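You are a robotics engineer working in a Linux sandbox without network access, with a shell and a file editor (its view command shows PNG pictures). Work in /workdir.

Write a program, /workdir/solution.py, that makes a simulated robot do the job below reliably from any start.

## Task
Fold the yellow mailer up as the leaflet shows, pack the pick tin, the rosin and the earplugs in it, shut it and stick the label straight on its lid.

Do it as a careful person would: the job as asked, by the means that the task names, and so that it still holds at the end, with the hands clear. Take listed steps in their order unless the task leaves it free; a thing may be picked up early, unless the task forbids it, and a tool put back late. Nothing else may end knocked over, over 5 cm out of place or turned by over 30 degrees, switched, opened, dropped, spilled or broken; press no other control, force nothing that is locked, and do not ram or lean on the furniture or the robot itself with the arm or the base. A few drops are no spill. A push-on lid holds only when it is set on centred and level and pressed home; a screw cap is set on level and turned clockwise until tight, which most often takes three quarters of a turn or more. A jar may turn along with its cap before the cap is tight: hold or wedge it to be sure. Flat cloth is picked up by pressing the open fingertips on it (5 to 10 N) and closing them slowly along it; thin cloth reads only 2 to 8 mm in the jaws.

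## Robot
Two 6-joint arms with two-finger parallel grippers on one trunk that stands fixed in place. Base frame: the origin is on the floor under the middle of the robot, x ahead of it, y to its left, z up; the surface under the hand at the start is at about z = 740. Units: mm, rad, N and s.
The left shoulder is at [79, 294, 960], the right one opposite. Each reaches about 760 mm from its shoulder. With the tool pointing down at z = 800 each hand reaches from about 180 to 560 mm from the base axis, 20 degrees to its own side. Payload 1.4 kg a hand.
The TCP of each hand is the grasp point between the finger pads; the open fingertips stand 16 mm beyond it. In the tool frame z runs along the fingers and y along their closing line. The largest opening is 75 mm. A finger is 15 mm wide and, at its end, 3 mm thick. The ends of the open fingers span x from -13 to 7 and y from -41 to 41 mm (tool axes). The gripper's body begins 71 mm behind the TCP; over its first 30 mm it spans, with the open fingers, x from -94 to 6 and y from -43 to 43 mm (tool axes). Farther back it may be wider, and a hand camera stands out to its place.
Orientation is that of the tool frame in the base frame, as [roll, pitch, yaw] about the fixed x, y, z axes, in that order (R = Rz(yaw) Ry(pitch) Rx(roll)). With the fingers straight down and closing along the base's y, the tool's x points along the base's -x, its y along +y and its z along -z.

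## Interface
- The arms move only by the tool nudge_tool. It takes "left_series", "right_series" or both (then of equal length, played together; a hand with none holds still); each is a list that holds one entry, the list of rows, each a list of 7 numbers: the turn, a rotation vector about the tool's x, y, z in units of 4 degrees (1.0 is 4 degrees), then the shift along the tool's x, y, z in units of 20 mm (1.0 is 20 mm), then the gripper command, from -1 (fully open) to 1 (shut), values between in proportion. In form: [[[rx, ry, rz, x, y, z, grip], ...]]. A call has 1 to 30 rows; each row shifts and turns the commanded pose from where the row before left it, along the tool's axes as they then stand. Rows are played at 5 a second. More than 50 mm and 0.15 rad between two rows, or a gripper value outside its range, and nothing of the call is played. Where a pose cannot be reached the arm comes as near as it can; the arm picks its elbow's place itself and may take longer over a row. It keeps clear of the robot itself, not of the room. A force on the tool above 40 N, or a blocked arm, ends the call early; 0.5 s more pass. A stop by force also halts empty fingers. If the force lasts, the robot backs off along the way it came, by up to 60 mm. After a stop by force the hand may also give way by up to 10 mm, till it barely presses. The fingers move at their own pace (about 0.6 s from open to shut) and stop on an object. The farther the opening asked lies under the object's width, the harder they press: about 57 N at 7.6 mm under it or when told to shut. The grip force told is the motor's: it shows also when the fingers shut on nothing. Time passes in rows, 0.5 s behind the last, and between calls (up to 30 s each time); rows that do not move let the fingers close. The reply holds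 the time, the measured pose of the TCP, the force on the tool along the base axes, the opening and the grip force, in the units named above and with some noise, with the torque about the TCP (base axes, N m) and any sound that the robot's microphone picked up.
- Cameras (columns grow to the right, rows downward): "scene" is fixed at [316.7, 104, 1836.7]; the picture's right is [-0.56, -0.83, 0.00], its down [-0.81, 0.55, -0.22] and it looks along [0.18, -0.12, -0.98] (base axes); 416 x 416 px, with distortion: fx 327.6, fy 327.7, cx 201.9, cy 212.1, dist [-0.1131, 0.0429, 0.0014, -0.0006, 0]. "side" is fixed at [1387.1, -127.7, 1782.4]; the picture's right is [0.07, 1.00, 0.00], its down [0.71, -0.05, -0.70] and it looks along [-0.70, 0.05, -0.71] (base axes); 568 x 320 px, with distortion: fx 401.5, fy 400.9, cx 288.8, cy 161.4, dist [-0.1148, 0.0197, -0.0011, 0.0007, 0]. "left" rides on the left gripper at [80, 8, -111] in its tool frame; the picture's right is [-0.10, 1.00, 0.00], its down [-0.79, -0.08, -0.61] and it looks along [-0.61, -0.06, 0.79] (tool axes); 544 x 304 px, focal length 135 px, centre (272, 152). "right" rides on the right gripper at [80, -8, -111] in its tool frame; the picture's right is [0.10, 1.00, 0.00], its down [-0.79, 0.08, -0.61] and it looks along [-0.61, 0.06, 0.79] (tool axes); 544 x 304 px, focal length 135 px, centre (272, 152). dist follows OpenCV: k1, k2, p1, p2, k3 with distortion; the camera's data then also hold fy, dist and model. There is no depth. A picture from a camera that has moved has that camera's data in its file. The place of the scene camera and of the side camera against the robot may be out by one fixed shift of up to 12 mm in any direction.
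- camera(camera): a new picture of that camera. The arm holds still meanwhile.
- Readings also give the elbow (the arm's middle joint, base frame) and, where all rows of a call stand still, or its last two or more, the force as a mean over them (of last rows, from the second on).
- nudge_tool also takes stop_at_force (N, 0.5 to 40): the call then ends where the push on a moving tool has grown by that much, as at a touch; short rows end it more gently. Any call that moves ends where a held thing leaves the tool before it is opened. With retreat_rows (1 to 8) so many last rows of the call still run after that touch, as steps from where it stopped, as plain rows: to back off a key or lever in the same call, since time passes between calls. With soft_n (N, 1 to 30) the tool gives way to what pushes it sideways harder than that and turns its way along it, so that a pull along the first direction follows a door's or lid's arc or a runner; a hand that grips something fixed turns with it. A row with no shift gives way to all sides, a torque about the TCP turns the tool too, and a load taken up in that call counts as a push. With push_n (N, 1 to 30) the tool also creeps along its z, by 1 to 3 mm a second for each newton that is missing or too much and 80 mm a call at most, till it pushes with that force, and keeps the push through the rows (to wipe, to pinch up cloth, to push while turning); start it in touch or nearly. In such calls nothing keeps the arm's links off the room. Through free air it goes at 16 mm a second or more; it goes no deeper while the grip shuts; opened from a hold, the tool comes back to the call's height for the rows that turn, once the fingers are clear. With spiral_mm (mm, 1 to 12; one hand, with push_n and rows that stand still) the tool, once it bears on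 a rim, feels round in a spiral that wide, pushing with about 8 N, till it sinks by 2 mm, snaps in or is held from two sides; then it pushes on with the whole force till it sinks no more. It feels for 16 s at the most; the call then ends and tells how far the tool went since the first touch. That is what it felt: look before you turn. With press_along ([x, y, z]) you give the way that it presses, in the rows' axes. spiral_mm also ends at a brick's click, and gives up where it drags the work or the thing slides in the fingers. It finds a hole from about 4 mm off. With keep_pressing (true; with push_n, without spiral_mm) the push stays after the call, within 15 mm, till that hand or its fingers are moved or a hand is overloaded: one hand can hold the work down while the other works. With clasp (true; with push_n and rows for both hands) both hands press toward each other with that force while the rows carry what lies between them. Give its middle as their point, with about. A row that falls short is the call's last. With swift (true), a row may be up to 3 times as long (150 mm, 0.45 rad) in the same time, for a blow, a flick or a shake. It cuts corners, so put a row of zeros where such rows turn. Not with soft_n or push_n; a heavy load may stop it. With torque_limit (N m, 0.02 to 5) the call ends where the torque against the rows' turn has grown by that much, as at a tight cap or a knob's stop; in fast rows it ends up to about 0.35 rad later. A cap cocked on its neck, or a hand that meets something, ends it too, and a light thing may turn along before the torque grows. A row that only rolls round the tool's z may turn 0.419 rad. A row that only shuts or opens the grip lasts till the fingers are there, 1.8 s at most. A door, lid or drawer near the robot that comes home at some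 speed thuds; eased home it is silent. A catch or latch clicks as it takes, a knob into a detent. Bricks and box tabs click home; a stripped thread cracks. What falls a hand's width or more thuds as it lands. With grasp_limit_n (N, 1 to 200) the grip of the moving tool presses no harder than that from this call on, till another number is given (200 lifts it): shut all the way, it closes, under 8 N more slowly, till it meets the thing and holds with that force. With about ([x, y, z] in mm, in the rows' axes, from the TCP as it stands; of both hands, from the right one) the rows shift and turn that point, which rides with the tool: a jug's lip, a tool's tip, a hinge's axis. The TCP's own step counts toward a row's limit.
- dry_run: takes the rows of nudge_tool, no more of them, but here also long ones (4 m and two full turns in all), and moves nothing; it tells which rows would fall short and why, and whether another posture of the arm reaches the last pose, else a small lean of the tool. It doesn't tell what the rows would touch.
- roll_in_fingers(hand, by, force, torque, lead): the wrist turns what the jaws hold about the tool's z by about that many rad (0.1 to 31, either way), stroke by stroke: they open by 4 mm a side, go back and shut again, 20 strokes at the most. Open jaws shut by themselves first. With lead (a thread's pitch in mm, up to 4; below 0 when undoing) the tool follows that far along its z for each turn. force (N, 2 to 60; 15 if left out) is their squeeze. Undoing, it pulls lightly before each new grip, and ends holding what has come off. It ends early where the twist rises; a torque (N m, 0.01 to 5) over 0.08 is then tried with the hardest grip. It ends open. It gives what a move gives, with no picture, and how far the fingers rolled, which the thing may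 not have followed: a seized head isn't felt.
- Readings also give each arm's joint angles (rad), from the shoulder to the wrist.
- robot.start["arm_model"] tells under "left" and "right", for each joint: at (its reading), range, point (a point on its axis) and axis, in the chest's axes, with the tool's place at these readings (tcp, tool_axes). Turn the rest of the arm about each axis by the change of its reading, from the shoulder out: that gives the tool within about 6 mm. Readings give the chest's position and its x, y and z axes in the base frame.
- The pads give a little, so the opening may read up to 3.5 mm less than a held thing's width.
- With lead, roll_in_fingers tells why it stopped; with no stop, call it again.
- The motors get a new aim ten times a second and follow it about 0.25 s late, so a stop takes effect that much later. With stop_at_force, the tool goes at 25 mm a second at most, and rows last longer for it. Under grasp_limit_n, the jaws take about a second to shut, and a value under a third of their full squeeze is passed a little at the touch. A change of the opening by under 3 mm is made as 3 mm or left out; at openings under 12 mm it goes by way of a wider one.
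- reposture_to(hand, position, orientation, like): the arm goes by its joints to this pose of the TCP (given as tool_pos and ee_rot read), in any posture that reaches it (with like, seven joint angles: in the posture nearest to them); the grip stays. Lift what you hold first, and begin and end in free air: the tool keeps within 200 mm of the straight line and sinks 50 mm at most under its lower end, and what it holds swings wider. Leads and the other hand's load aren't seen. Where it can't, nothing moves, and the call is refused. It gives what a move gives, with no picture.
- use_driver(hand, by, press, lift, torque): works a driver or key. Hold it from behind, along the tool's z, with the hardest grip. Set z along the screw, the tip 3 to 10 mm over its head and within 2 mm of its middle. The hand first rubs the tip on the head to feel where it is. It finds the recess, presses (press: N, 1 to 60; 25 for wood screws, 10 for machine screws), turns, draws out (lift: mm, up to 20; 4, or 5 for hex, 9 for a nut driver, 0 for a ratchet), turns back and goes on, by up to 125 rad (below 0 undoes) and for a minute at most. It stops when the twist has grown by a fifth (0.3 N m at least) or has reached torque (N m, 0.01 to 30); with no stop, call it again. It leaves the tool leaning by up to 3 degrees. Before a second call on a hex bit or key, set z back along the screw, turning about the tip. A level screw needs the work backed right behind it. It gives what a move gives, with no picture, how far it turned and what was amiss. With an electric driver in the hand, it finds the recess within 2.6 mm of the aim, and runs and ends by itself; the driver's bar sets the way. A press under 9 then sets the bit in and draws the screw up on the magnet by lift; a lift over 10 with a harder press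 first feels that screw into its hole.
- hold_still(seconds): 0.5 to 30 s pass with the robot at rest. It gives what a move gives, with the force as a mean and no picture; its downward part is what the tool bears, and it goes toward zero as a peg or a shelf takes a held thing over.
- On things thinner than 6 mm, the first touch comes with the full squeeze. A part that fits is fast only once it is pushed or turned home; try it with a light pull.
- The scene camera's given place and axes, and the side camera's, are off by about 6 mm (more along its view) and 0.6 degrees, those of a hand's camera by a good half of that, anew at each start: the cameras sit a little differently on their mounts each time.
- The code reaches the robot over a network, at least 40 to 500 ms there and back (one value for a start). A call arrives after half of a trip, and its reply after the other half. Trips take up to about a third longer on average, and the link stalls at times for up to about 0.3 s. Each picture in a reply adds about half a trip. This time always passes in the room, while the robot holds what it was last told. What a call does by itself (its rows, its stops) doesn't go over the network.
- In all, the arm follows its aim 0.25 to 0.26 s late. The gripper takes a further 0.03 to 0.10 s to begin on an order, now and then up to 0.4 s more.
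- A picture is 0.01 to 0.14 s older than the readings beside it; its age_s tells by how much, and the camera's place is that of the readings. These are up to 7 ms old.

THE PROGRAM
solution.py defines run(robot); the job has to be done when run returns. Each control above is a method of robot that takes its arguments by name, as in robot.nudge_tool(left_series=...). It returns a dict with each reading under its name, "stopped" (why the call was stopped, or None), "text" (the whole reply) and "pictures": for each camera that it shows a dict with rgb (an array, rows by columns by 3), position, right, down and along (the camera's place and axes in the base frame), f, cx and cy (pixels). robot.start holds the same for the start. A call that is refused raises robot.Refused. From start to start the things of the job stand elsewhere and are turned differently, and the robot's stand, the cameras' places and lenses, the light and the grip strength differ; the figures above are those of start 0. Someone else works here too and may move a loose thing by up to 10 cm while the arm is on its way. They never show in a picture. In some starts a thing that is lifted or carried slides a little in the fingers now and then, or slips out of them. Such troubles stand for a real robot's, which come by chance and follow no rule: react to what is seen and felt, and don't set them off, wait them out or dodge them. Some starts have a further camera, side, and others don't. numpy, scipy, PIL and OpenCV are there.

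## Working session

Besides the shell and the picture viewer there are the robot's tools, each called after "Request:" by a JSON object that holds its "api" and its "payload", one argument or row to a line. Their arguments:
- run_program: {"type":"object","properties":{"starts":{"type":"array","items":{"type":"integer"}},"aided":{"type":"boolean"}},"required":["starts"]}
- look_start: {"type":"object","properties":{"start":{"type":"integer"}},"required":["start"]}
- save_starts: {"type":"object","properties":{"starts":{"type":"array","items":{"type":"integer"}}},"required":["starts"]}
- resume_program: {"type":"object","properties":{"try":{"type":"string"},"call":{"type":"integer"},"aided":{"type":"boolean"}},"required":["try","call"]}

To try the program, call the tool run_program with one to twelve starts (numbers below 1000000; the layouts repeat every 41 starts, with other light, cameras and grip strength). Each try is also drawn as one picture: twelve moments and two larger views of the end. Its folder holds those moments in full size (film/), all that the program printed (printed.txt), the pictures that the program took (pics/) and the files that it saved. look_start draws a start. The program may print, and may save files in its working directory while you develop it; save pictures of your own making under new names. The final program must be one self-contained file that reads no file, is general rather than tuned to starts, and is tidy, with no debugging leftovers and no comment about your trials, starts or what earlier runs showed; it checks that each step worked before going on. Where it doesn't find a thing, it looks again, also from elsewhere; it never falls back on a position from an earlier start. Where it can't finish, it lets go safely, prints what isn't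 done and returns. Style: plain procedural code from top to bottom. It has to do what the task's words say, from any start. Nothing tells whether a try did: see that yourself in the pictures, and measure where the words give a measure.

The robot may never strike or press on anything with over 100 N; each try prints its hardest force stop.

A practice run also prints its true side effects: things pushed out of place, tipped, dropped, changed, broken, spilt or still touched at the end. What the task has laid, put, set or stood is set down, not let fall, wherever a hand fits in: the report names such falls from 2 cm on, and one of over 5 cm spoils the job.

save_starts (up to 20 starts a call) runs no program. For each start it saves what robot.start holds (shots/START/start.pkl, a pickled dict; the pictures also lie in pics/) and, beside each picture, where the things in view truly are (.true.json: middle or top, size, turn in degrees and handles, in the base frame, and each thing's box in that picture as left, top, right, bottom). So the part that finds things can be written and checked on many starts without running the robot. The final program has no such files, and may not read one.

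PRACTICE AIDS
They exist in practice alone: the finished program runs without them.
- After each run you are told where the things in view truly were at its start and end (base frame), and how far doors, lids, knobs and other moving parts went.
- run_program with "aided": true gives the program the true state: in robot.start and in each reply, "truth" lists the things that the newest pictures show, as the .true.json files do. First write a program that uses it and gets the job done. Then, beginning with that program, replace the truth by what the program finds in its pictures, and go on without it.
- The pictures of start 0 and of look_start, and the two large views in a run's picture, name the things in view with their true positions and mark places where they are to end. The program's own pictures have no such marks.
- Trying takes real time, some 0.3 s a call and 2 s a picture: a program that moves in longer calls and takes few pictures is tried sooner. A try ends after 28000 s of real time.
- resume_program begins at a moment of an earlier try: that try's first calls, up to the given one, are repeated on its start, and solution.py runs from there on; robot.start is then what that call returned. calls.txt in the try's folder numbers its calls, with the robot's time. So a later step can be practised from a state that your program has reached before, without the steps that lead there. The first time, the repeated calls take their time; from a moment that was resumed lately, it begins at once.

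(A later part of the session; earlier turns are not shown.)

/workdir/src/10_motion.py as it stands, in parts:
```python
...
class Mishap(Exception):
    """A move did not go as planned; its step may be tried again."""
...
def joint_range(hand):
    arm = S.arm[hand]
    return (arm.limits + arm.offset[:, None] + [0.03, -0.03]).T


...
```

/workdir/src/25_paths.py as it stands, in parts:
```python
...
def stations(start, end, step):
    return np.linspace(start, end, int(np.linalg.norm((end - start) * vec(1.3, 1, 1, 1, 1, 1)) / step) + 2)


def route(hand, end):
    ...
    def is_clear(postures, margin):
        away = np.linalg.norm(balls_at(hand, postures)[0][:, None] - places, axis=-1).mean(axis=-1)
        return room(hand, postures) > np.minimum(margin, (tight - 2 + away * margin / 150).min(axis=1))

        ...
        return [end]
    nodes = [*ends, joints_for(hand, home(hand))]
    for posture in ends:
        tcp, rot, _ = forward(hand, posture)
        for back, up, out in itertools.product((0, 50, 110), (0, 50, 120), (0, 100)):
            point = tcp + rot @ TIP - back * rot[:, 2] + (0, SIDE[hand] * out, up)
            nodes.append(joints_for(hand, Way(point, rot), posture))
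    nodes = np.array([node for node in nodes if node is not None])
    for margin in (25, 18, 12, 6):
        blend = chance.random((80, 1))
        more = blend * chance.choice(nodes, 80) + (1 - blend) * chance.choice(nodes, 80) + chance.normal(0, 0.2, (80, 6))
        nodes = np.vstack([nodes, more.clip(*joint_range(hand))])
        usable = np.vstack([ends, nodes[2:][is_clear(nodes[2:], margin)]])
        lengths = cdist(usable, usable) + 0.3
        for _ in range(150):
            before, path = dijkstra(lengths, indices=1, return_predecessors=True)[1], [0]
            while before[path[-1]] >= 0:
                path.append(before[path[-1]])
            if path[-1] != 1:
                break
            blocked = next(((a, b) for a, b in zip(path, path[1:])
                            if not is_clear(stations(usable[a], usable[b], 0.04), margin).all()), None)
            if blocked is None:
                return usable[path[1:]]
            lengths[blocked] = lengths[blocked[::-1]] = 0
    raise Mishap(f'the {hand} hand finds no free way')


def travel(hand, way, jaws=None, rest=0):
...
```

```bash
cd /workdir; python - <<'E'
s=open('src/25_paths.py').read()
old=s[s.index("    for margin in (25, 18, 12, 6):"):s.index("    raise Mishap(f'the {hand} hand finds no free way')")]
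new='''    for margin in (25, 18, 12, 6):
        blend = chance.random((50, 1))
        more = blend * chance.choice(nodes, 50) + (1 - blend) * chance.choice(nodes, 50) + chance.normal(0, 0.2, (50, 6))
        usable = np.vstack([nodes[2:], more.clip(*joint_range(hand))])
        usable = np.vstack([ends, usable[is_clear(usable, margin)]])
        lengths, tried = cdist(usable, usable) + 0.3, set()
        for _ in range(400):
            before, path = dijkstra(lengths, indices=1, return_predecessors=True)[1], [0]
            while before[path[-1]] >= 0:
                path.append(before[path[-1]])
            if path[-1] != 1:
                break
            legs = [leg for leg in zip(path, path[1:]) if leg not in tried]
            if not legs:
                return usable[path[1:]]
            leg = min(legs, key=min)
            tried.add(leg)
            if not is_clear(stations(*usable[list(leg)], 0.04), margin).all():
                lengths[leg] = lengths[leg[::-1]] = 0
'''
open('src/25_paths.py','w').write(s.replace(old,new))
E
cat > fk.sh <<'E'
#!/bin/bash
# fk.sh "2 3" "8 9": offline job on two cores
(LIM=${LIM:--3} python fake2.py $1 > a.txt 2>&1 &  LIM=${LIM:--3} python fake2.py $2 > b.txt 2>&1; wait); cat a.txt b.txt | tr -d '\000' | grep -av "^ *$" | sed "s/'r raise_wall>pry arm': -9, 'l raise_wall>pry>lean arm': -9, //; s/'l [a-z_>]* forearm-card': -[0-9]*,\? \?//g" | cut -c1-250 | uniq
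E
chmod +x fk.sh; ./fk.sh "2 3 14" "8 17 20"
```

```text
2 [385.  30.] end call 412 t 1077 real 14 cpu 14 
     {'pushes': 3, }
3 [385.   0.] end call 424 t 1126 real 15 cpu 30 
     {'pushes': 3, 'raise_wall>put_at>slide SLACK': 14, }
raising the back wall: the left hand cannot reach [452.  62. 743.]
14 [385.   0.]   MSG raising the back wall: the left hand cannot reach [452.  62. 743.]
  end call 423 t 1104 real 15 cpu 45 
     {'pushes': 3, 'raise_wall>put_at>slide SLACK': 8, }
8 [385.   0.] end call 425 t 1120 real 16 cpu 16 
     {'pushes': 3, 'raise_wall>put_at>slide SLACK': 9, }
17 [385.   0.] end call 421 t 1097 real 15 cpu 31 
     {'pushes': 3, }
20 [363.  41.] end call 429 t 1114 real 16 cpu 47 
     {'pushes': 3, }
```

Request:
{"api": "run_program", "payload": {
  "starts": [0,2,3,5,7,12,14,26],
  "aided": true
}}

```text
start 0: the program ran to its end; ended at 105 s after 63 calls; force stops 0; side effects: none; picture: runs/079_start0/film.png
truly, at the start (base frame, mm): yellow mailer middle [432.0, -45.0, 741.0], turned -74.0 degrees; pick tin middle [311.0, 261.0, 748.0], turned -69.0 degrees; yellow mailer inside top [436.0, -44.0, 743.0], turned -74.0 degrees; rosin middle [543.0, 288.0, 748.0], turned -124.0 degrees; earplugs middle [421.0, 304.0, 748.0], turned -96.0 degrees; label middle [408.0, -421.0, 815.0], turned -97.0 degrees; yellow mailer left inner wall middle [373.0, 167.0, 741.0], turned to 0.0 degrees (shut 90.0, open 0.0); yellow mailer front wall middle [340.0, -71.0, 741.0], turned to 0.0 degrees (shut 90.0, open 0.0); yellow mailer left wall top middle [383.0, 129.0, 741.0], turned to 0.0 degrees (shut 90.0, open 0.0); yellow mailer right front ear middle [375.0, -193.0, 741.0], turned to -0.0 degrees (shut 90.0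, open 0.0); yellow mailer left outer wall middle [394.0, 90.0, 741.0], turned to -0.0 degrees (shut 90.0, open 0.0); yellow mailer left front ear middle [307.0, 51.0, 741.0], turned to -0.0 degrees (shut 90.0, open 0.0); yellow mailer right outer wall middle [470.0, -181.0, 741.0], turned to -0.0 degrees (shut 90.0, open 0.0); yellow mailer left back ear middle [489.0, 102.0, 741.0], turned to 0.0 degrees (shut 90.0, open 0.0); yellow mailer right wall top middle [481.0, -220.0, 741.0], turned to 0.0 degrees (shut 90.0, open 0.0); yellow mailer right inner wall middle [492.0, -258.0, 741.0], turned to 0.0 degrees (shut 90.0, open 0.0)
truly, at the end (base frame, mm): yellow mailer middle [432.0, -45.0, 741.0], turned -74.0 degrees; pick tin middle [311.0, 261.0, 748.0], turned -69.0 degrees; yellow mailer inside top [436.0, -44.0, 743.0], turned -74.0 degrees; rosin middle [543.0, 288.0, 748.0], turned -124.0 degrees; earplugs middle [421.0, 304.0, 748.0], turned -96.0 degrees; label middle [408.0, -421.0, 815.0], turned -97.0 degrees; yellow mailer left back ear middle [489.0, 102.0, 741.0], turned to 0.0 degrees (shut 90.0, open 0.0); yellow mailer left lid wing middle [583.0, 121.0, 741.0], turned to 0.0 degrees (shut 90.0, open 0.0); yellow mailer left wall top middle [383.0, 129.0, 741.0], turned to 0.0 degrees (shut 90.0, open 0.0); yellow mailer left inner wall middle [373.0, 167.0, 741.0], turned to 0.0 degrees (shut 90.0, open 0.0); yellow mailer left outer wall middle [394.0, 90.0, 741.0], turned to -0.0 degrees (shut 90.0, open 0.0); yellow mailer back wall middle [525.0, -20.0, 741.0], turned to -0.0 degrees (shut 90.0, open 0.0); yellow mailer lid middle [616.0, 6.0, 741.0], turned to -0.0 degrees (shut 90.0, open 0.0); yellow mailer left front ear middle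 [307.0, 51.0, 741.0], turned to -0.0 degrees (shut 90.0, open 0.0); yellow mailer tuck flap middle [703.0, 30.0, 741.0], turned to -0.0 degrees (shut 90.0, open 0.0); label feeder middle [446.0, -425.0, 777.0], turned -97.0 degrees
truly, parts that move: yellow mailer left inner wall turns from 90 (shut) to 0 (open) degrees: 0 at the start, 0 to 0 on the way, 0 at the end; yellow mailer front wall turns from 90 (shut) to 0 (open) degrees: 0 at the start, 0 to 0 on the way, 0 at the end; yellow mailer left wall top turns from 90 (shut) to 0 (open) degrees: 0 at the start, 0 to 0 on the way, 0 at the end; yellow mailer right front ear turns from 90 (shut) to 0 (open) degrees: -0 at the start, -0 to -0 on the way, -0 at the end; yellow mailer left outer wall turns from 90 (shut) to 0 (open) degrees: -0 at the start, -0 to -0 on the way, -0 at the end; yellow mailer left front ear turns from 90 (shut) to 0 (open) degrees: -0 at the start, -0 to -0 on the way, -0 at the end; yellow mailer right outer wall turns from 90 (shut) to 0 (open) degrees: -0 at the start, -0 to -0 on the way, -0 at the end; yellow mailer left back ear turns from 90 (shut) to 0 (open) degrees: 0 at the start, 0 to 0 on the way, 0 at the end

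start 2: the program ran to its end; ended at 193 s after 120 calls; force stops 0; side effects: none; picture: runs/079_start2/film.png
truly, at the start (base frame, mm): yellow mailer middle [447.0, -15.0, 741.0], turned -90.0 degrees; pick tin middle [381.0, 338.0, 748.0], turned -90.0 degrees; yellow mailer inside top [451.0, -15.0, 743.0], turned -90.0 degrees; rosin middle [581.0, 301.0, 748.0], turned -140.0 degrees; earplugs middle [485.0, 328.0, 748.0], turned -77.0 degrees; label middle [425.0, -364.0, 815.0], turned -97.0 degrees; yellow mailer left front ear middle [352.0, 111.0, 741.0], turned to -0.0 degrees (shut 90.0, open 0.0); yellow mailer left inner wall middle [446.0, 205.0, 741.0], turned to 0.0 degrees (shut 90.0, open 0.0); yellow mailer left wall top middle [446.0, 166.0, 741.0], turned to 0.0 degrees (shut 90.0, open 0.0); yellow mailer left outer wall middle [446.0, 125.0, 741.0], turned to -0.0 degrees (shut 90.0, open 0.0); yellow mailer right front ear middle [353.0, -142.0, 741.0], turned to -0.0 degrees (shut 90.0, open 0.0); yellow mailer front wall middle [351.0, -16.0, 741.0], turned to 0.0 degrees (shut 90.0, open 0.0); yellow mailer left back ear middle [541.0, 112.0, 741.0], turned to 0.0 degrees (shut 90.0, open 0.0); yellow mailer right outer wall middle [448.0, -156.0, 741.0], turned to -0.0 degrees (shut 90.0, open 0.0); yellow mailer right wall top middle [448.0, -196.0, 741.0], turned to 0.0 degrees (shut 90.0, open 0.0); yellow mailer right inner wall middle [448.0, -236.0, 741.0], turned to 0.0 degrees (shut 90.0, open 0.0)
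truly, at the end (base frame, mm): yellow mailer middle [447.0, -15.0, 741.0], turned -90.0 degrees; pick tin middle [328.0, 381.0, 748.0], turned -98.0 degrees; yellow mailer inside top [451.0, -15.0, 743.0], turned -90.0 degrees; rosin middle [547.0, 385.0, 748.0], turned -139.0 degrees; earplugs middle [432.0, 386.0, 748.0], turned -77.0 degrees; label middle [425.0, -364.0, 815.0], turned -97.0 degrees; yellow mailer left back ear middle [541.0, 112.0, 741.0], turned to 0.0 degrees (shut 90.0, open 0.0); yellow mailer left wall top middle [446.0, 166.0, 741.0], turned to 0.0 degrees (shut 90.0, open 0.0); yellow mailer left outer wall middle [446.0, 125.0, 741.0], turned to -0.0 degrees (shut 90.0, open 0.0); yellow mailer left inner wall middle [446.0, 205.0, 741.0], turned to 0.0 degrees (shut 90.0, open 0.0); yellow mailer left lid wing middle [637.0, 106.0, 741.0], turned to 0.0 degrees (shut 90.0, open 0.0); yellow mailer left front ear middle [352.0, 111.0, 741.0], turned to -0.0 degrees (shut 90.0, open 0.0); yellow mailer back wall middle [543.0, -15.0, 741.0], turned to -0.0 degrees (shut 90.0, open 0.0); yellow mailer lid middle [638.0, -14.0, 741.0], turned to -0.0 degrees (shut 90.0, open 0.0); yellow mailer front wall middle [351.0, -16.0, 741.0], turned to 0.0 degrees (shut 90.0, open 0.0); label feeder middle [463.0, -368.0, 777.0], turned -97.0 degrees
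truly, parts that move: yellow mailer left front ear turns from 90 (shut) to 0 (open) degrees: -0 at the start, -0 to -0 on the way, -0 at the end; yellow mailer left inner wall turns from 90 (shut) to 0 (open) degrees: 0 at the start, 0 to 0 on the way, 0 at the end; yellow mailer left wall top turns from 90 (shut) to 0 (open) degrees: 0 at the start, 0 to 0 on the way, 0 at the end; yellow mailer left outer wall turns from 90 (shut) to 0 (open) degrees: -0 at the start, -0 to -0 on the way, -0 at the end; yellow mailer right front ear turns from 90 (shut) to 0 (open) degrees: -0 at the start, -0 to -0 on the way, -0 at the end; yellow mailer front wall turns from 90 (shut) to 0 (open) degrees: 0 at the start, 0 to 0 on the way, 0 at the end; yellow mailer left back ear turns from 90 (shut) to 0 (open) degrees: 0 at the start, 0 to 0 on the way, 0 at the end; yellow mailer right outer wall turns from 90 (shut) to 0 (open) degrees: -0 at the start, -0 to -0 on the way, -0 at the end

start 3: the program ran to its end; ended at 576 s after 336 calls; force stops 1, the hardest at 41 N; side effects: none; picture: runs/079_start3/film.png
truly, at the start (base frame, mm): yellow mailer middle [464.0, -165.0, 741.0], turned -112.0 degrees; pick tin middle [383.0, 191.0, 748.0], turned -86.0 degrees; yellow mailer inside top [468.0, -167.0, 743.0], turned -112.0 degrees; rosin middle [593.0, 224.0, 748.0], turned 21.0 degrees; earplugs middle [485.0, 150.0, 748.0], turned -80.0 degrees; label middle [455.0, -516.0, 815.0], turned -103.0 degrees; yellow mailer right front ear middle [329.0, -247.0, 741.0], turned to -0.0 degrees (shut 90.0, open 0.0); yellow mailer right outer wall middle [412.0, -296.0, 741.0], turned to -0.0 degrees (shut 90.0, open 0.0); yellow mailer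 right wall top middle [397.0, -333.0, 741.0], turned to 0.0 degrees (shut 90.0, open 0.0); yellow mailer right inner wall middle [382.0, -370.0, 741.0], turned to 0.0 degrees (shut 90.0, open 0.0); yellow mailer front wall middle [375.0, -129.0, 741.0], turned to 0.0 degrees (shut 90.0, open 0.0); yellow mailer right back ear middle [505.0, -318.0, 741.0], turned to 0.0 degrees (shut 90.0, open 0.0); yellow mailer back wall middle [553.0, -201.0, 741.0], turned to -0.0 degrees (shut 90.0, open 0.0); yellow mailer left front ear middle [423.0, -13.0, 741.0], turned to -0.0 degrees (shut 90.0, open 0.0); yellow mailer right lid wing middle [596.0, -347.0, 741.0], turned to 0.0 degrees (shut 90.0, open 0.0); yellow mailer left outer wall middle [517.0, -35.0, 741.0], turned to -0.0 degrees (shut 90.0, open 0.0)
truly, at the end (base frame, mm): yellow mailer middle [370.0, -24.0, 741.0], turned -68.0 degrees; pick tin middle [322.0, 350.0, 748.0], turned -79.0 degrees; yellow mailer inside top [374.0, -22.0, 743.0], turned -68.0 degrees; rosin middle [544.0, 349.0, 748.0], turned 22.0 degrees; earplugs middle [431.0, 351.0, 748.0], turned -80.0 degrees; label middle [455.0, -516.0, 815.0], turned -103.0 degrees; yellow mailer left lid wing middle [417.0, 124.0, 867.0], turned to -15.3 degrees (shut 90.0, open 0.0); yellow mailer right front ear middle [355.0, -166.0, 776.0], turned to -4.6 degrees (shut 90.0, open 0.0); yellow mailer left back ear middle [381.0, 117.0, 777.0], turned to 9.5 degrees (shut 90.0, open 0.0); yellow mailer left inner wall middle [287.0, 181.0, 742.0], turned to 0.0 degrees (shut 90.0, open 0.0); yellow mailer left wall top middle [302.0, 144.0, 742.0], turned to -0.0 degrees (shut 90.0, open 0.0); yellow mailer left outer wall middle [317.0,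 106.0, 742.0], turned to 0.0 degrees (shut 90.0, open 0.0); yellow mailer right wall top middle [438.0, -191.0, 742.0], turned to -0.1 degrees (shut 90.0, open 0.0); yellow mailer left front ear middle [260.0, 68.0, 776.0], turned to -4.5 degrees (shut 90.0, open 0.0); yellow mailer right inner wall middle [453.0, -228.0, 741.0], turned to 0.1 degrees (shut 90.0, open 0.0); yellow mailer right outer wall middle [423.0, -154.0, 742.0], turned to 0.0 degrees (shut 90.0, open 0.0)
truly, parts that move: yellow mailer right front ear turns from 90 (shut) to 0 (open) degrees: -0 at the start, -24.7 to 74.9 on the way, -4.6 at the end; yellow mailer right outer wall turns from 90 (shut) to 0 (open) degrees: -0 at the start, -0.5 to 0.6 on the way, 0 at the end; yellow mailer right wall top turns from 90 (shut) to 0 (open) degrees: 0 at the start, -0.2 to 0.9 on the way, -0.1 at the end; yellow mailer right inner wall turns from 90 (shut) to 0 (open) degrees: 0 at the start, 0 to 0.9 on the way, 0.1 at the end; yellow mailer front wall turns from 90 (shut) to 0 (open) degrees: 0 at the start, 0 to 143.7 on the way, 79.7 at the end; yellow mailer right back ear turns from 90 (shut) to 0 (open) degrees: 0 at the start, -1.1 to 0.1 on the way, -1.1 at the end; yellow mailer back wall turns from 90 (shut) to 0 (open) degrees: -0 at the start, -0.2 to 142.2 on the way, 76.6 at the end; yellow mailer left front ear turns from 90 (shut) to 0 (open) degrees: -0 at the start, -4.5 to 1.3 on the way, -4.5 at the end
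folding in the left back ear: a pose was out of reach
folding in the left back ear: a pose was out of reach
folding in the left back ear: a pose was out of reach
folding in the left back ear: stopped in row 5 (right hand): the force on the tool passed its limit at 41 N (the readings are from after the stop); the commanded pose is now the measured one

start 5: the program ran to its end; ended at 114 s after 73 calls; force stops 0; side effects: none; picture: runs/079_start5/film.png
truly, at the start (base frame, mm): yellow mailer middle [372.0, -95.0, 741.0], turned -97.0 degrees; pick tin middle [273.0, 215.0, 748.0], turned -95.0 degrees; yellow mailer inside top [376.0, -95.0, 743.0], turned -97.0 degrees; rosin middle [497.0, 245.0, 748.0], turned -30.0 degrees; earplugs middle [360.0, 230.0, 748.0], turned -86.0 degrees; label middle [372.0, -469.0, 815.0], turned -77.0 degrees; yellow mailer right outer wall middle [354.0, -234.0, 741.0], turned to -0.0 degrees (shut 90.0, open 0.0); yellow mailer right front ear middle [262.0, -209.0, 741.0], turned to -0.0 degrees (shut 90.0, open 0.0); yellow mailer right wall top middle [349.0, -274.0, 741.0], turned to 0.0 degrees (shut 90.0, open 0.0); yellow mailer right back ear middle [450.0, -232.0, 741.0], turned to 0.0 degrees (shut 90.0, open 0.0); yellow mailer front wall middle [277.0, -83.0, 741.0], turned to 0.0 degrees (shut 90.0, open 0.0); yellow mailer back wall middle [467.0, -107.0, 741.0], turned to -0.0 degrees (shut 90.0, open 0.0); yellow mailer right inner wall middle [344.0, -314.0, 741.0], turned to 0.0 degrees (shut 90.0, open 0.0); yellow mailer left inner wall middle [399.0, 124.0, 741.0], turned to 0.0 degrees (shut 90.0, open 0.0); yellow mailer left front ear middle [293.0, 42.0, 741.0], turned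 to -0.0 degrees (shut 90.0, open 0.0); yellow mailer left wall top middle [394.0, 84.0, 741.0], turned to 0.0 degrees (shut 90.0, open 0.0)
truly, at the end (base frame, mm): yellow mailer middle [372.0, -95.0, 741.0], turned -97.0 degrees; pick tin middle [273.0, 215.0, 748.0], turned -95.0 degrees; yellow mailer inside top [376.0, -95.0, 743.0], turned -97.0 degrees; rosin middle [497.0, 245.0, 748.0], turned -30.0 degrees; earplugs middle [360.0, 230.0, 748.0], turned -86.0 degrees; label middle [372.0, -469.0, 815.0], turned -77.0 degrees; yellow mailer left inner wall middle [399.0, 124.0, 741.0], turned to 0.0 degrees (shut 90.0, open 0.0); yellow mailer left wall top middle [394.0, 84.0, 741.0], turned to 0.0 degrees (shut 90.0, open 0.0); yellow mailer left back ear middle [481.0, 19.0, 741.0], turned to 0.0 degrees (shut 90.0, open 0.0); yellow mailer left outer wall middle [389.0, 44.0, 741.0], turned to -0.0 degrees (shut 90.0, open 0.0); yellow mailer left lid wing middle [575.0, 0.0, 741.0], turned to 0.0 degrees (shut 90.0, open 0.0); yellow mailer right inner wall middle [344.0, -314.0, 741.0], turned to 0.0 degrees (shut 90.0, open 0.0); yellow mailer right wall top middle [349.0, -274.0, 741.0], turned to 0.0 degrees (shut 90.0, open 0.0); yellow mailer right front ear middle [262.0, -209.0, 741.0], turned to -0.0 degrees (shut 90.0, open 0.0); yellow mailer right outer wall middle [354.0, -234.0, 741.0], turned to -0.0 degrees (shut 90.0, open 0.0); yellow mailer left front ear middle [293.0, 42.0, 741.0], turned to -0.0 degrees (shut 90.0, open 0.0)
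truly, parts that move: yellow mailer right outer wall turns from 90 (shut) to 0 (open) degrees: -0 at the start, -0 to -0 on the way, -0 at the end; yellow mailer right front ear turns from 90 (shut) to 0 (open) degrees: -0 at the start, -0 to -0 on the way, -0 at the end; yellow mailer right wall top turns from 90 (shut) to 0 (open) degrees: 0 at the start, 0 to 0 on the way, 0 at the end; yellow mailer right back ear turns from 90 (shut) to 0 (open) degrees: 0 at the start, 0 to 0 on the way, 0 at the end; yellow mailer front wall turns from 90 (shut) to 0 (open) degrees: 0 at the start, 0 to 0 on the way, 0 at the end; yellow mailer back wall turns from 90 (shut) to 0 (open) degrees: -0 at the start, -0 to -0 on the way, -0 at the end; yellow mailer right inner wall turns from 90 (shut) to 0 (open) degrees: 0 at the start, 0 to 0 on the way, 0 at the end; yellow mailer left inner wall turns from 90 (shut) to 0 (open) degrees: 0 at the start, 0 to 0 on the way, 0 at the end

start 7: the program ran to its end; ended at 135 s after 69 calls; force stops 0; side effects: none; picture: runs/079_start7/film.png
truly, at the start (base frame, mm): yellow mailer middle [446.0, -189.0, 741.0], turned -109.0 degrees; pick tin middle [300.0, 225.0, 748.0], turned -89.0 degrees; yellow mailer inside top [450.0, -190.0, 743.0], turned -109.0 degrees; rosin middle [549.0, 254.0, 748.0], turned -38.0 degrees; earplugs middle [435.0, 194.0, 748.0], turned -109.0 degrees; label middle [423.0, -525.0, 815.0], turned -83.0 degrees; yellow mailer front wall middle [355.0, -158.0, 741.0], turned to 0.0 degrees (shut 90.0, open 0.0); yellow mailer right front ear middle [316.0, -278.0, 741.0], turned to -0.0 degrees (shut 90.0, open 0.0); yellow mailer left front ear middle [397.0, -39.0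, 741.0], turned to -0.0 degrees (shut 90.0, open 0.0); yellow mailer right outer wall middle [401.0, -322.0, 741.0], turned to -0.0 degrees (shut 90.0, open 0.0); yellow mailer left outer wall middle [491.0, -56.0, 741.0], turned to -0.0 degrees (shut 90.0, open 0.0); yellow mailer back wall middle [537.0, -219.0, 741.0], turned to -0.0 degrees (shut 90.0, open 0.0); yellow mailer right wall top middle [388.0, -360.0, 741.0], turned to 0.0 degrees (shut 90.0, open 0.0); yellow mailer left wall top middle [504.0, -17.0, 741.0], turned to 0.0 degrees (shut 90.0, open 0.0); yellow mailer right back ear middle [495.0, -339.0, 741.0], turned to 0.0 degrees (shut 90.0, open 0.0); yellow mailer left inner wall middle [516.0, 20.0, 741.0], turned to 0.0 degrees (shut 90.0, open 0.0)
truly, at the end (base frame, mm): yellow mailer middle [446.0, -189.0, 741.0], turned -109.0 degrees; pick tin middle [300.0, 225.0, 748.0], turned -89.0 degrees; yellow mailer inside top [450.0, -190.0, 743.0], turned -109.0 degrees; rosin middle [549.0, 254.0, 748.0], turned -38.0 degrees; earplugs middle [435.0, 194.0, 748.0], turned -109.0 degrees; label middle [423.0, -525.0, 815.0], turned -83.0 degrees; yellow mailer left inner wall middle [516.0, 20.0, 741.0], turned to 0.0 degrees (shut 90.0, open 0.0); yellow mailer left wall top middle [504.0, -17.0, 741.0], turned to 0.0 degrees (shut 90.0, open 0.0); yellow mailer right front ear middle [316.0, -278.0, 741.0], turned to -0.0 degrees (shut 90.0, open 0.0); yellow mailer left outer wall middle [491.0, -56.0, 741.0], turned to -0.0 degrees (shut 90.0, open 0.0); yellow mailer left front ear middle [397.0, -39.0, 741.0], turned to -0.0 degrees (shut 90.0, open 0.0); yellow mailer right wall top middle [388.0, -360.0, 741.0], turned to 0.0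 degrees (shut 90.0, open 0.0); yellow mailer right inner wall middle [376.0, -398.0, 741.0], turned to 0.0 degrees (shut 90.0, open 0.0); yellow mailer right outer wall middle [401.0, -322.0, 741.0], turned to -0.0 degrees (shut 90.0, open 0.0); yellow mailer left back ear middle [576.0, -99.0, 741.0], turned to 0.0 degrees (shut 90.0, open 0.0); yellow mailer front wall middle [355.0, -158.0, 741.0], turned to 0.0 degrees (shut 90.0, open 0.0)
truly, parts that move: yellow mailer front wall turns from 90 (shut) to 0 (open) degrees: 0 at the start, 0 to 0 on the way, 0 at the end; yellow mailer right front ear turns from 90 (shut) to 0 (open) degrees: -0 at the start, -0 to -0 on the way, -0 at the end; yellow mailer left front ear turns from 90 (shut) to 0 (open) degrees: -0 at the start, -0 to -0 on the way, -0 at the end; yellow mailer right outer wall turns from 90 (shut) to 0 (open) degrees: -0 at the start, -0 to -0 on the way, -0 at the end; yellow mailer left outer wall turns from 90 (shut) to 0 (open) degrees: -0 at the start, -0 to -0 on the way, -0 at the end; yellow mailer back wall turns from 90 (shut) to 0 (open) degrees: -0 at the start, -0 to -0 on the way, -0 at the end; yellow mailer right wall top turns from 90 (shut) to 0 (open) degrees: 0 at the start, 0 to 0 on the way, 0 at the end; yellow mailer left wall top turns from 90 (shut) to 0 (open) degrees: 0 at the start, 0 to 0 on the way, 0 at the end

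start 12: the program ran to its end; ended at 434 s after 251 calls; force stops 0; side effects: none; picture: runs/079_start12/film.png
truly, at the start (base frame, mm): yellow mailer middle [334.0, 1.0, 741.0], turned -89.0 degrees; pick tin middle [260.0, 361.0, 748.0], turned -108.0 degrees; yellow mailer inside top [338.0, 1.0, 743.0], turned -89.0 degrees; rosin middle [469.0, 374.0, 748.0], turned -80.0 degrees; earplugs middle [374.0, 350.0, 748.0], turned -97.0 degrees; label middle [342.0, -362.0, 815.0], turned -102.0 degrees; yellow mailer left inner wall middle [330.0, 221.0, 741.0], turned to 0.0 degrees (shut 90.0, open 0.0); yellow mailer left wall top middle [330.0, 181.0, 741.0], turned to 0.0 degrees (shut 90.0, open 0.0); yellow mailer front wall middle [238.0, -1.0, 741.0], turned to 0.0 degrees (shut 90.0, open 0.0); yellow mailer right front ear middle [241.0, -128.0, 741.0], turned to -0.0 degrees (shut 90.0, open 0.0); yellow mailer left outer wall middle [331.0, 141.0, 741.0], turned to -0.0 degrees (shut 90.0, open 0.0); yellow mailer right outer wall middle [336.0, -140.0, 741.0], turned to -0.0 degrees (shut 90.0, open 0.0); yellow mailer left back ear middle [426.0, 129.0, 741.0], turned to 0.0 degrees (shut 90.0, open 0.0); yellow mailer right wall top middle [337.0, -180.0, 741.0], turned to 0.0 degrees (shut 90.0, open 0.0); yellow mailer back wall middle [430.0, 2.0, 741.0], turned to -0.0 degrees (shut 90.0, open 0.0); yellow mailer left front ear middle [237.0, 125.0, 741.0], turned to -0.0 degrees (shut 90.0, open 0.0)
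truly, at the end (base frame, mm): yellow mailer middle [376.0, 27.0, 741.0], turned -72.0 degrees; pick tin middle [320.0, 389.0, 748.0], turned -96.0 degrees; yellow mailer inside top [380.0, 28.0, 743.0], turned -72.0 degrees; rosin middle [527.0, 389.0, 748.0], turned -90.0 degrees; earplugs middle [431.0, 390.0, 748.0], turned -95.0 degrees; label middle [342.0, -362.0, 815.0], turned -102.0 degrees; yellow mailer left lid wing middle [427.0, 168.0, 869.0], turned to -15.4 degrees (shut 90.0, open 0.0); yellow mailer left back ear middle [397.0, 166.0, 777.0], turned to 7.1 degrees (shut 90.0, open 0.0); yellow mailer right front ear middle [322.0, -115.0, 760.0], turned to 44.4 degrees (shut 90.0, open 0.0); yellow mailer left inner wall middle [309.0, 237.0, 741.0], turned to 0.0 degrees (shut 90.0, open 0.0); yellow mailer left wall top middle [321.0, 199.0, 742.0], turned to -0.0 degrees (shut 90.0, open 0.0); yellow mailer left outer wall middle [333.0, 161.0, 742.0], turned to 0.0 degrees (shut 90.0, open 0.0); yellow mailer right wall top middle [431.0, -145.0, 742.0], turned to -0.0 degrees (shut 90.0, open 0.0); yellow mailer right inner wall middle [443.0, -183.0, 741.0], turned to 0.0 degrees (shut 90.0, open 0.0); yellow mailer right lid wing middle [492.0, -62.0, 870.0], turned to 0.0 degrees (shut 90.0, open 0.0); yellow mailer right outer wall middle [419.0, -107.0, 742.0], turned to 0.0 degrees (shut 90.0, open 0.0)
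truly, parts that move: yellow mailer left inner wall turns from 90 (shut) to 0 (open) degrees: 0 at the start, 0 to 0 on the way, 0 at the end; yellow mailer left wall top turns from 90 (shut) to 0 (open) degrees: 0 at the start, 0 to 0.1 on the way, -0 at the end; yellow mailer front wall turns from 90 (shut) to 0 (open) degrees: 0 at the start, 0 to 0.9 on the way, 0 at the end; yellow mailer right front ear turns from 90 (shut) to 0 (open) degrees: -0 at the start, -0 to 83.1 on the way, 44.4 at the end; yellow mailer left outer wall turns from 90 (shut) to 0 (open) degrees: -0 at the start, -0 to 0.3 on the way, 0 at the end; yellow mailer right outer wall turns from 90 (shut) to 0 (open) degrees: -0 at the start, -0 to 0.3 on the way, 0 at the end; yellow mailer left back ear turns from 90 (shut) to 0 (open) degrees: 0 at the start, -13.1 to 88.1 on the way, 7.1 at the end; yellow mailer right wall top turns from 90 (shut) to 0 (open) degrees: 0 at the start, 0 to 0.1 on the way, -0 at the end
raising the front wall: a pose was out of reach
raising the front wall: a pose was out of reach
raising the front wall: a pose was out of reach
raising the front wall: a pose was out of reach
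raising the front wall: a pose was out of reach

start 14: the program ran to its end; ended at 116 s after 65 calls; force stops 0; side effects: none; picture: runs/079_start14/film.png
truly, at the start (base frame, mm): yellow mailer middle [416.0, -164.0, 741.0], turned -111.0 degrees; pick tin middle [300.0, 264.0, 748.0], turned -82.0 degrees; yellow mailer inside top [420.0, -166.0, 743.0], turned -111.0 degrees; rosin middle [525.0, 276.0, 748.0], turned -165.0 degrees; earplugs middle [428.0, 204.0, 748.0], turned -85.0 degrees; label middle [398.0, -473.0, 815.0], turned -92.0 degrees; yellow mailer front wall middle [327.0, -130.0, 741.0], turned to 0.0 degrees (shut 90.0, open 0.0); yellow mailer right front ear middle [283.0, -249.0, 741.0], turned to -0.0 degrees (shut 90.0, open 0.0); yellow mailer left front ear middle [373.0, -12.0, 741.0], turned to -0.0 degrees (shut 90.0, open 0.0); yellow mailer right outer wall middle [367.0, -295.0, 741.0], turned to -0.0 degrees (shut 90.0, open 0.0); yellow mailer left outer wall middle [466.0, -33.0, 741.0], turned to -0.0 degrees (shut 90.0, open 0.0); yellow mailer left inner wall middle [495.0, 42.0, 741.0], turned to 0.0 degrees (shut 90.0, open 0.0); yellow mailer back wall middle [506.0, -198.0, 741.0], turned to -0.0 degrees (shut 90.0, open 0.0); yellow mailer right wall top middle [352.0, -333.0, 741.0], turned to 0.0 degrees (shut 90.0, open 0.0); yellow mailer left wall top middle [481.0, 5.0, 741.0], turned to 0.0 degrees (shut 90.0, open 0.0); yellow mailer right back ear middle [460.0, -316.0, 741.0], turned to 0.0 degrees (shut 90.0, open 0.0)
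truly, at the end (base frame, mm): yellow mailer middle [416.0, -164.0, 741.0], turned -111.0 degrees; pick tin middle [300.0, 264.0, 748.0], turned -82.0 degrees; yellow mailer inside top [420.0, -166.0, 743.0], turned -111.0 degrees; rosin middle [525.0, 276.0, 748.0], turned -165.0 degrees; earplugs middle [428.0, 204.0, 748.0], turned -85.0 degrees; label middle [398.0, -473.0, 815.0], turned -92.0 degrees; yellow mailer left inner wall middle [495.0, 42.0, 741.0], turned to 0.0 degrees (shut 90.0, open 0.0); yellow mailer left wall top middle [481.0, 5.0, 741.0], turned to 0.0 degrees (shut 90.0, open 0.0); yellow mailer left outer wall middle [466.0, -33.0, 741.0], turned to -0.0 degrees (shut 90.0, open 0.0); yellow mailer right front ear middle [283.0, -249.0, 741.0], turned to -0.0 degrees (shut 90.0, open 0.0); yellow mailer right inner wall middle [338.0, -370.0, 741.0], turned to 0.0 degrees (shut 90.0, open 0.0); yellow mailer left front ear middle [373.0, -12.0, 741.0], turned to -0.0 degrees (shut 90.0, open 0.0); yellow mailer right wall top middle [352.0, -333.0, 741.0], turned to 0.0 degrees (shut 90.0, open 0.0); yellow mailer right outer wall middle [367.0, -295.0, 741.0], turned to -0.0 degrees (shut 90.0, open 0.0); yellow mailer left back ear middle [550.0, -80.0, 741.0], turned to 0.0 degrees (shut 90.0, open 0.0); label feeder middle [436.0, -475.0, 777.0], turned -92.0 degrees
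truly, parts that move: yellow mailer front wall turns from 90 (shut) to 0 (open) degrees: 0 at the start, 0 to 0 on the way, 0 at the end; yellow mailer right front ear turns from 90 (shut) to 0 (open) degrees: -0 at the start, -0 to -0 on the way, -0 at the end; yellow mailer left front ear turns from 90 (shut) to 0 (open) degrees: -0 at the start, -0 to -0 on the way, -0 at the end; yellow mailer right outer wall turns from 90 (shut) to 0 (open) degrees: -0 at the start, -0 to -0 on the way, -0 at the end; yellow mailer left outer wall turns from 90 (shut) to 0 (open) degrees: -0 at the start, -0 to -0 on the way, -0 at the end; yellow mailer left inner wall turns from 90 (shut) to 0 (open) degrees: 0 at the start, 0 to 0 on the way, 0 at the end; yellow mailer back wall turns from 90 (shut) to 0 (open) degrees: -0 at the start, -0 to -0 on the way, -0 at the end; yellow mailer right wall top turns from 90 (shut) to 0 (open) degrees: 0 at the start, 0 to 0 on the way, 0 at the end

start 26: the program ran to its end; ended at 1156 s after 596 calls; force stops 3, the hardest at 40 N; side effects: merch mailer is still touched; merch mailer right inner is still touched; merch mailer flap is still touched; picture: runs/079_start26/film.png
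truly, at the start (base frame, mm): yellow mailer middle [444.0, -20.0, 742.0], turned -123.0 degrees; pick tin middle [369.0, 296.0, 748.0], turned -77.0 degrees; yellow mailer inside top [448.0, -22.0, 743.0], turned -123.0 degrees; rosin middle [569.0, 385.0, 748.0], turned 156.0 degrees; earplugs middle [475.0, 286.0, 748.0], turned -92.0 degrees; label middle [461.0, -295.0, 815.0], turned -118.0 degrees; label feeder middle [494.0, -313.0, 777.0], turned -118.0 degrees; yellow mailer right inner wall middle [325.0, -206.0, 742.0], turned to -0.0 degrees (shut 90.0, open 0.0); yellow mailer right wall top middle [346.0, -172.0, 742.0], turned to -0.0 degrees (shut 90.0, open 0.0); yellow mailer right outer wall middle [368.0, -138.0, 742.0], turned to 0.0 degrees (shut 90.0, open 0.0); yellow mailer right back ear middle [455.0, -178.0, 742.0], turned to -0.0 degrees (shut 90.0, open 0.0); yellow mailer right lid wing middle [539.0, -224.0, 742.0], turned to -0.0 degrees (shut 90.0, open 0.0); yellow mailer right front ear middle [296.0, -75.0, 742.0], turned to -0.0 degrees (shut 90.0, open 0.0)
truly, at the end (base frame, mm): yellow mailer middle [408.0, 108.0, 744.0], turned -87.0 degrees; pick tin middle [342.0, 458.0, 748.0], turned -70.0 degrees; yellow mailer inside top [412.0, 108.0, 745.0], turned -87.0 degrees; rosin middle [560.0, 454.0, 748.0], turned 156.0 degrees; earplugs middle [446.0, 461.0, 748.0], turned -92.0 degrees; label middle [461.0, -295.0, 815.0], turned -118.0 degrees; yellow mailer right inner wall middle [420.0, -22.0, 836.0], turned to 66.4 degrees (shut 90.0, open 0.0); yellow mailer front wall middle [349.0, 104.0, 783.0], turned to 86.6 degrees (shut 90.0, open 0.0); yellow mailer back wall middle [472.0, 112.0, 778.0], turned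 to 83.9 degrees (shut 90.0, open 0.0); yellow mailer left inner wall middle [404.0, 204.0, 782.0], turned to 95.7 degrees (shut 90.0, open 0.0); yellow mailer right wall top middle [420.0, -43.0, 805.0], turned to 10.5 degrees (shut 90.0, open 0.0); yellow mailer right front ear middle [381.0, 4.0, 782.0], turned to 85.5 degrees (shut 90.0, open 0.0); yellow mailer left outer wall middle [403.0, 211.0, 781.0], turned to 89.6 degrees (shut 90.0, open 0.0); yellow mailer left front ear middle [369.0, 206.0, 782.0], turned to 89.5 degrees (shut 90.0, open 0.0); yellow mailer left back ear middle [440.0, 210.0, 781.0], turned to 89.5 degrees (shut 90.0, open 0.0); yellow mailer left wall top middle [405.0, 208.0, 818.0], turned to 83.7 degrees (shut 90.0, open 0.0)
truly, parts that move: yellow mailer right inner wall turns from 90 (shut) to 0 (open) degrees: -0 at the start, -0 to 96.1 on the way, 66.4 at the end; yellow mailer right wall top turns from 90 (shut) to 0 (open) degrees: -0 at the start, -0.1 to 19.8 on the way, 10.5 at the end; yellow mailer right outer wall turns from 90 (shut) to 0 (open) degrees: 0 at the start, 0 to 2.2 on the way, -0 at the end; yellow mailer right back ear turns from 90 (shut) to 0 (open) degrees: -0 at the start, -1.1 to 143.3 on the way, 84.7 at the end; yellow mailer right lid wing turns from 90 (shut) to 0 (open) degrees: -0 at the start, -0 to -0 on the way, 0 at the end; yellow mailer right front ear turns from 90 (shut) to 0 (open) degrees: -0 at the start, -21.8 to 144 on the way, 85.5 at the end; yellow mailer left front ear turns from 90 (shut) to 0 (open) degrees: -0 at the start, -1.2 to 148.9 on the way, 89.5 at the end; yellow mailer front wall turns from 90 (shut) to 0 (open) degrees: -0 at the start, -0.2 to 142.3 on the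 way, 86.6 at the end
folding in the right back ear: stopped in row 2 (right hand): the force on the tool passed its limit at 40 N (the readings are from after the stop); the commanded pose is now the measured one
folding the right side: a pose was out of reach
```

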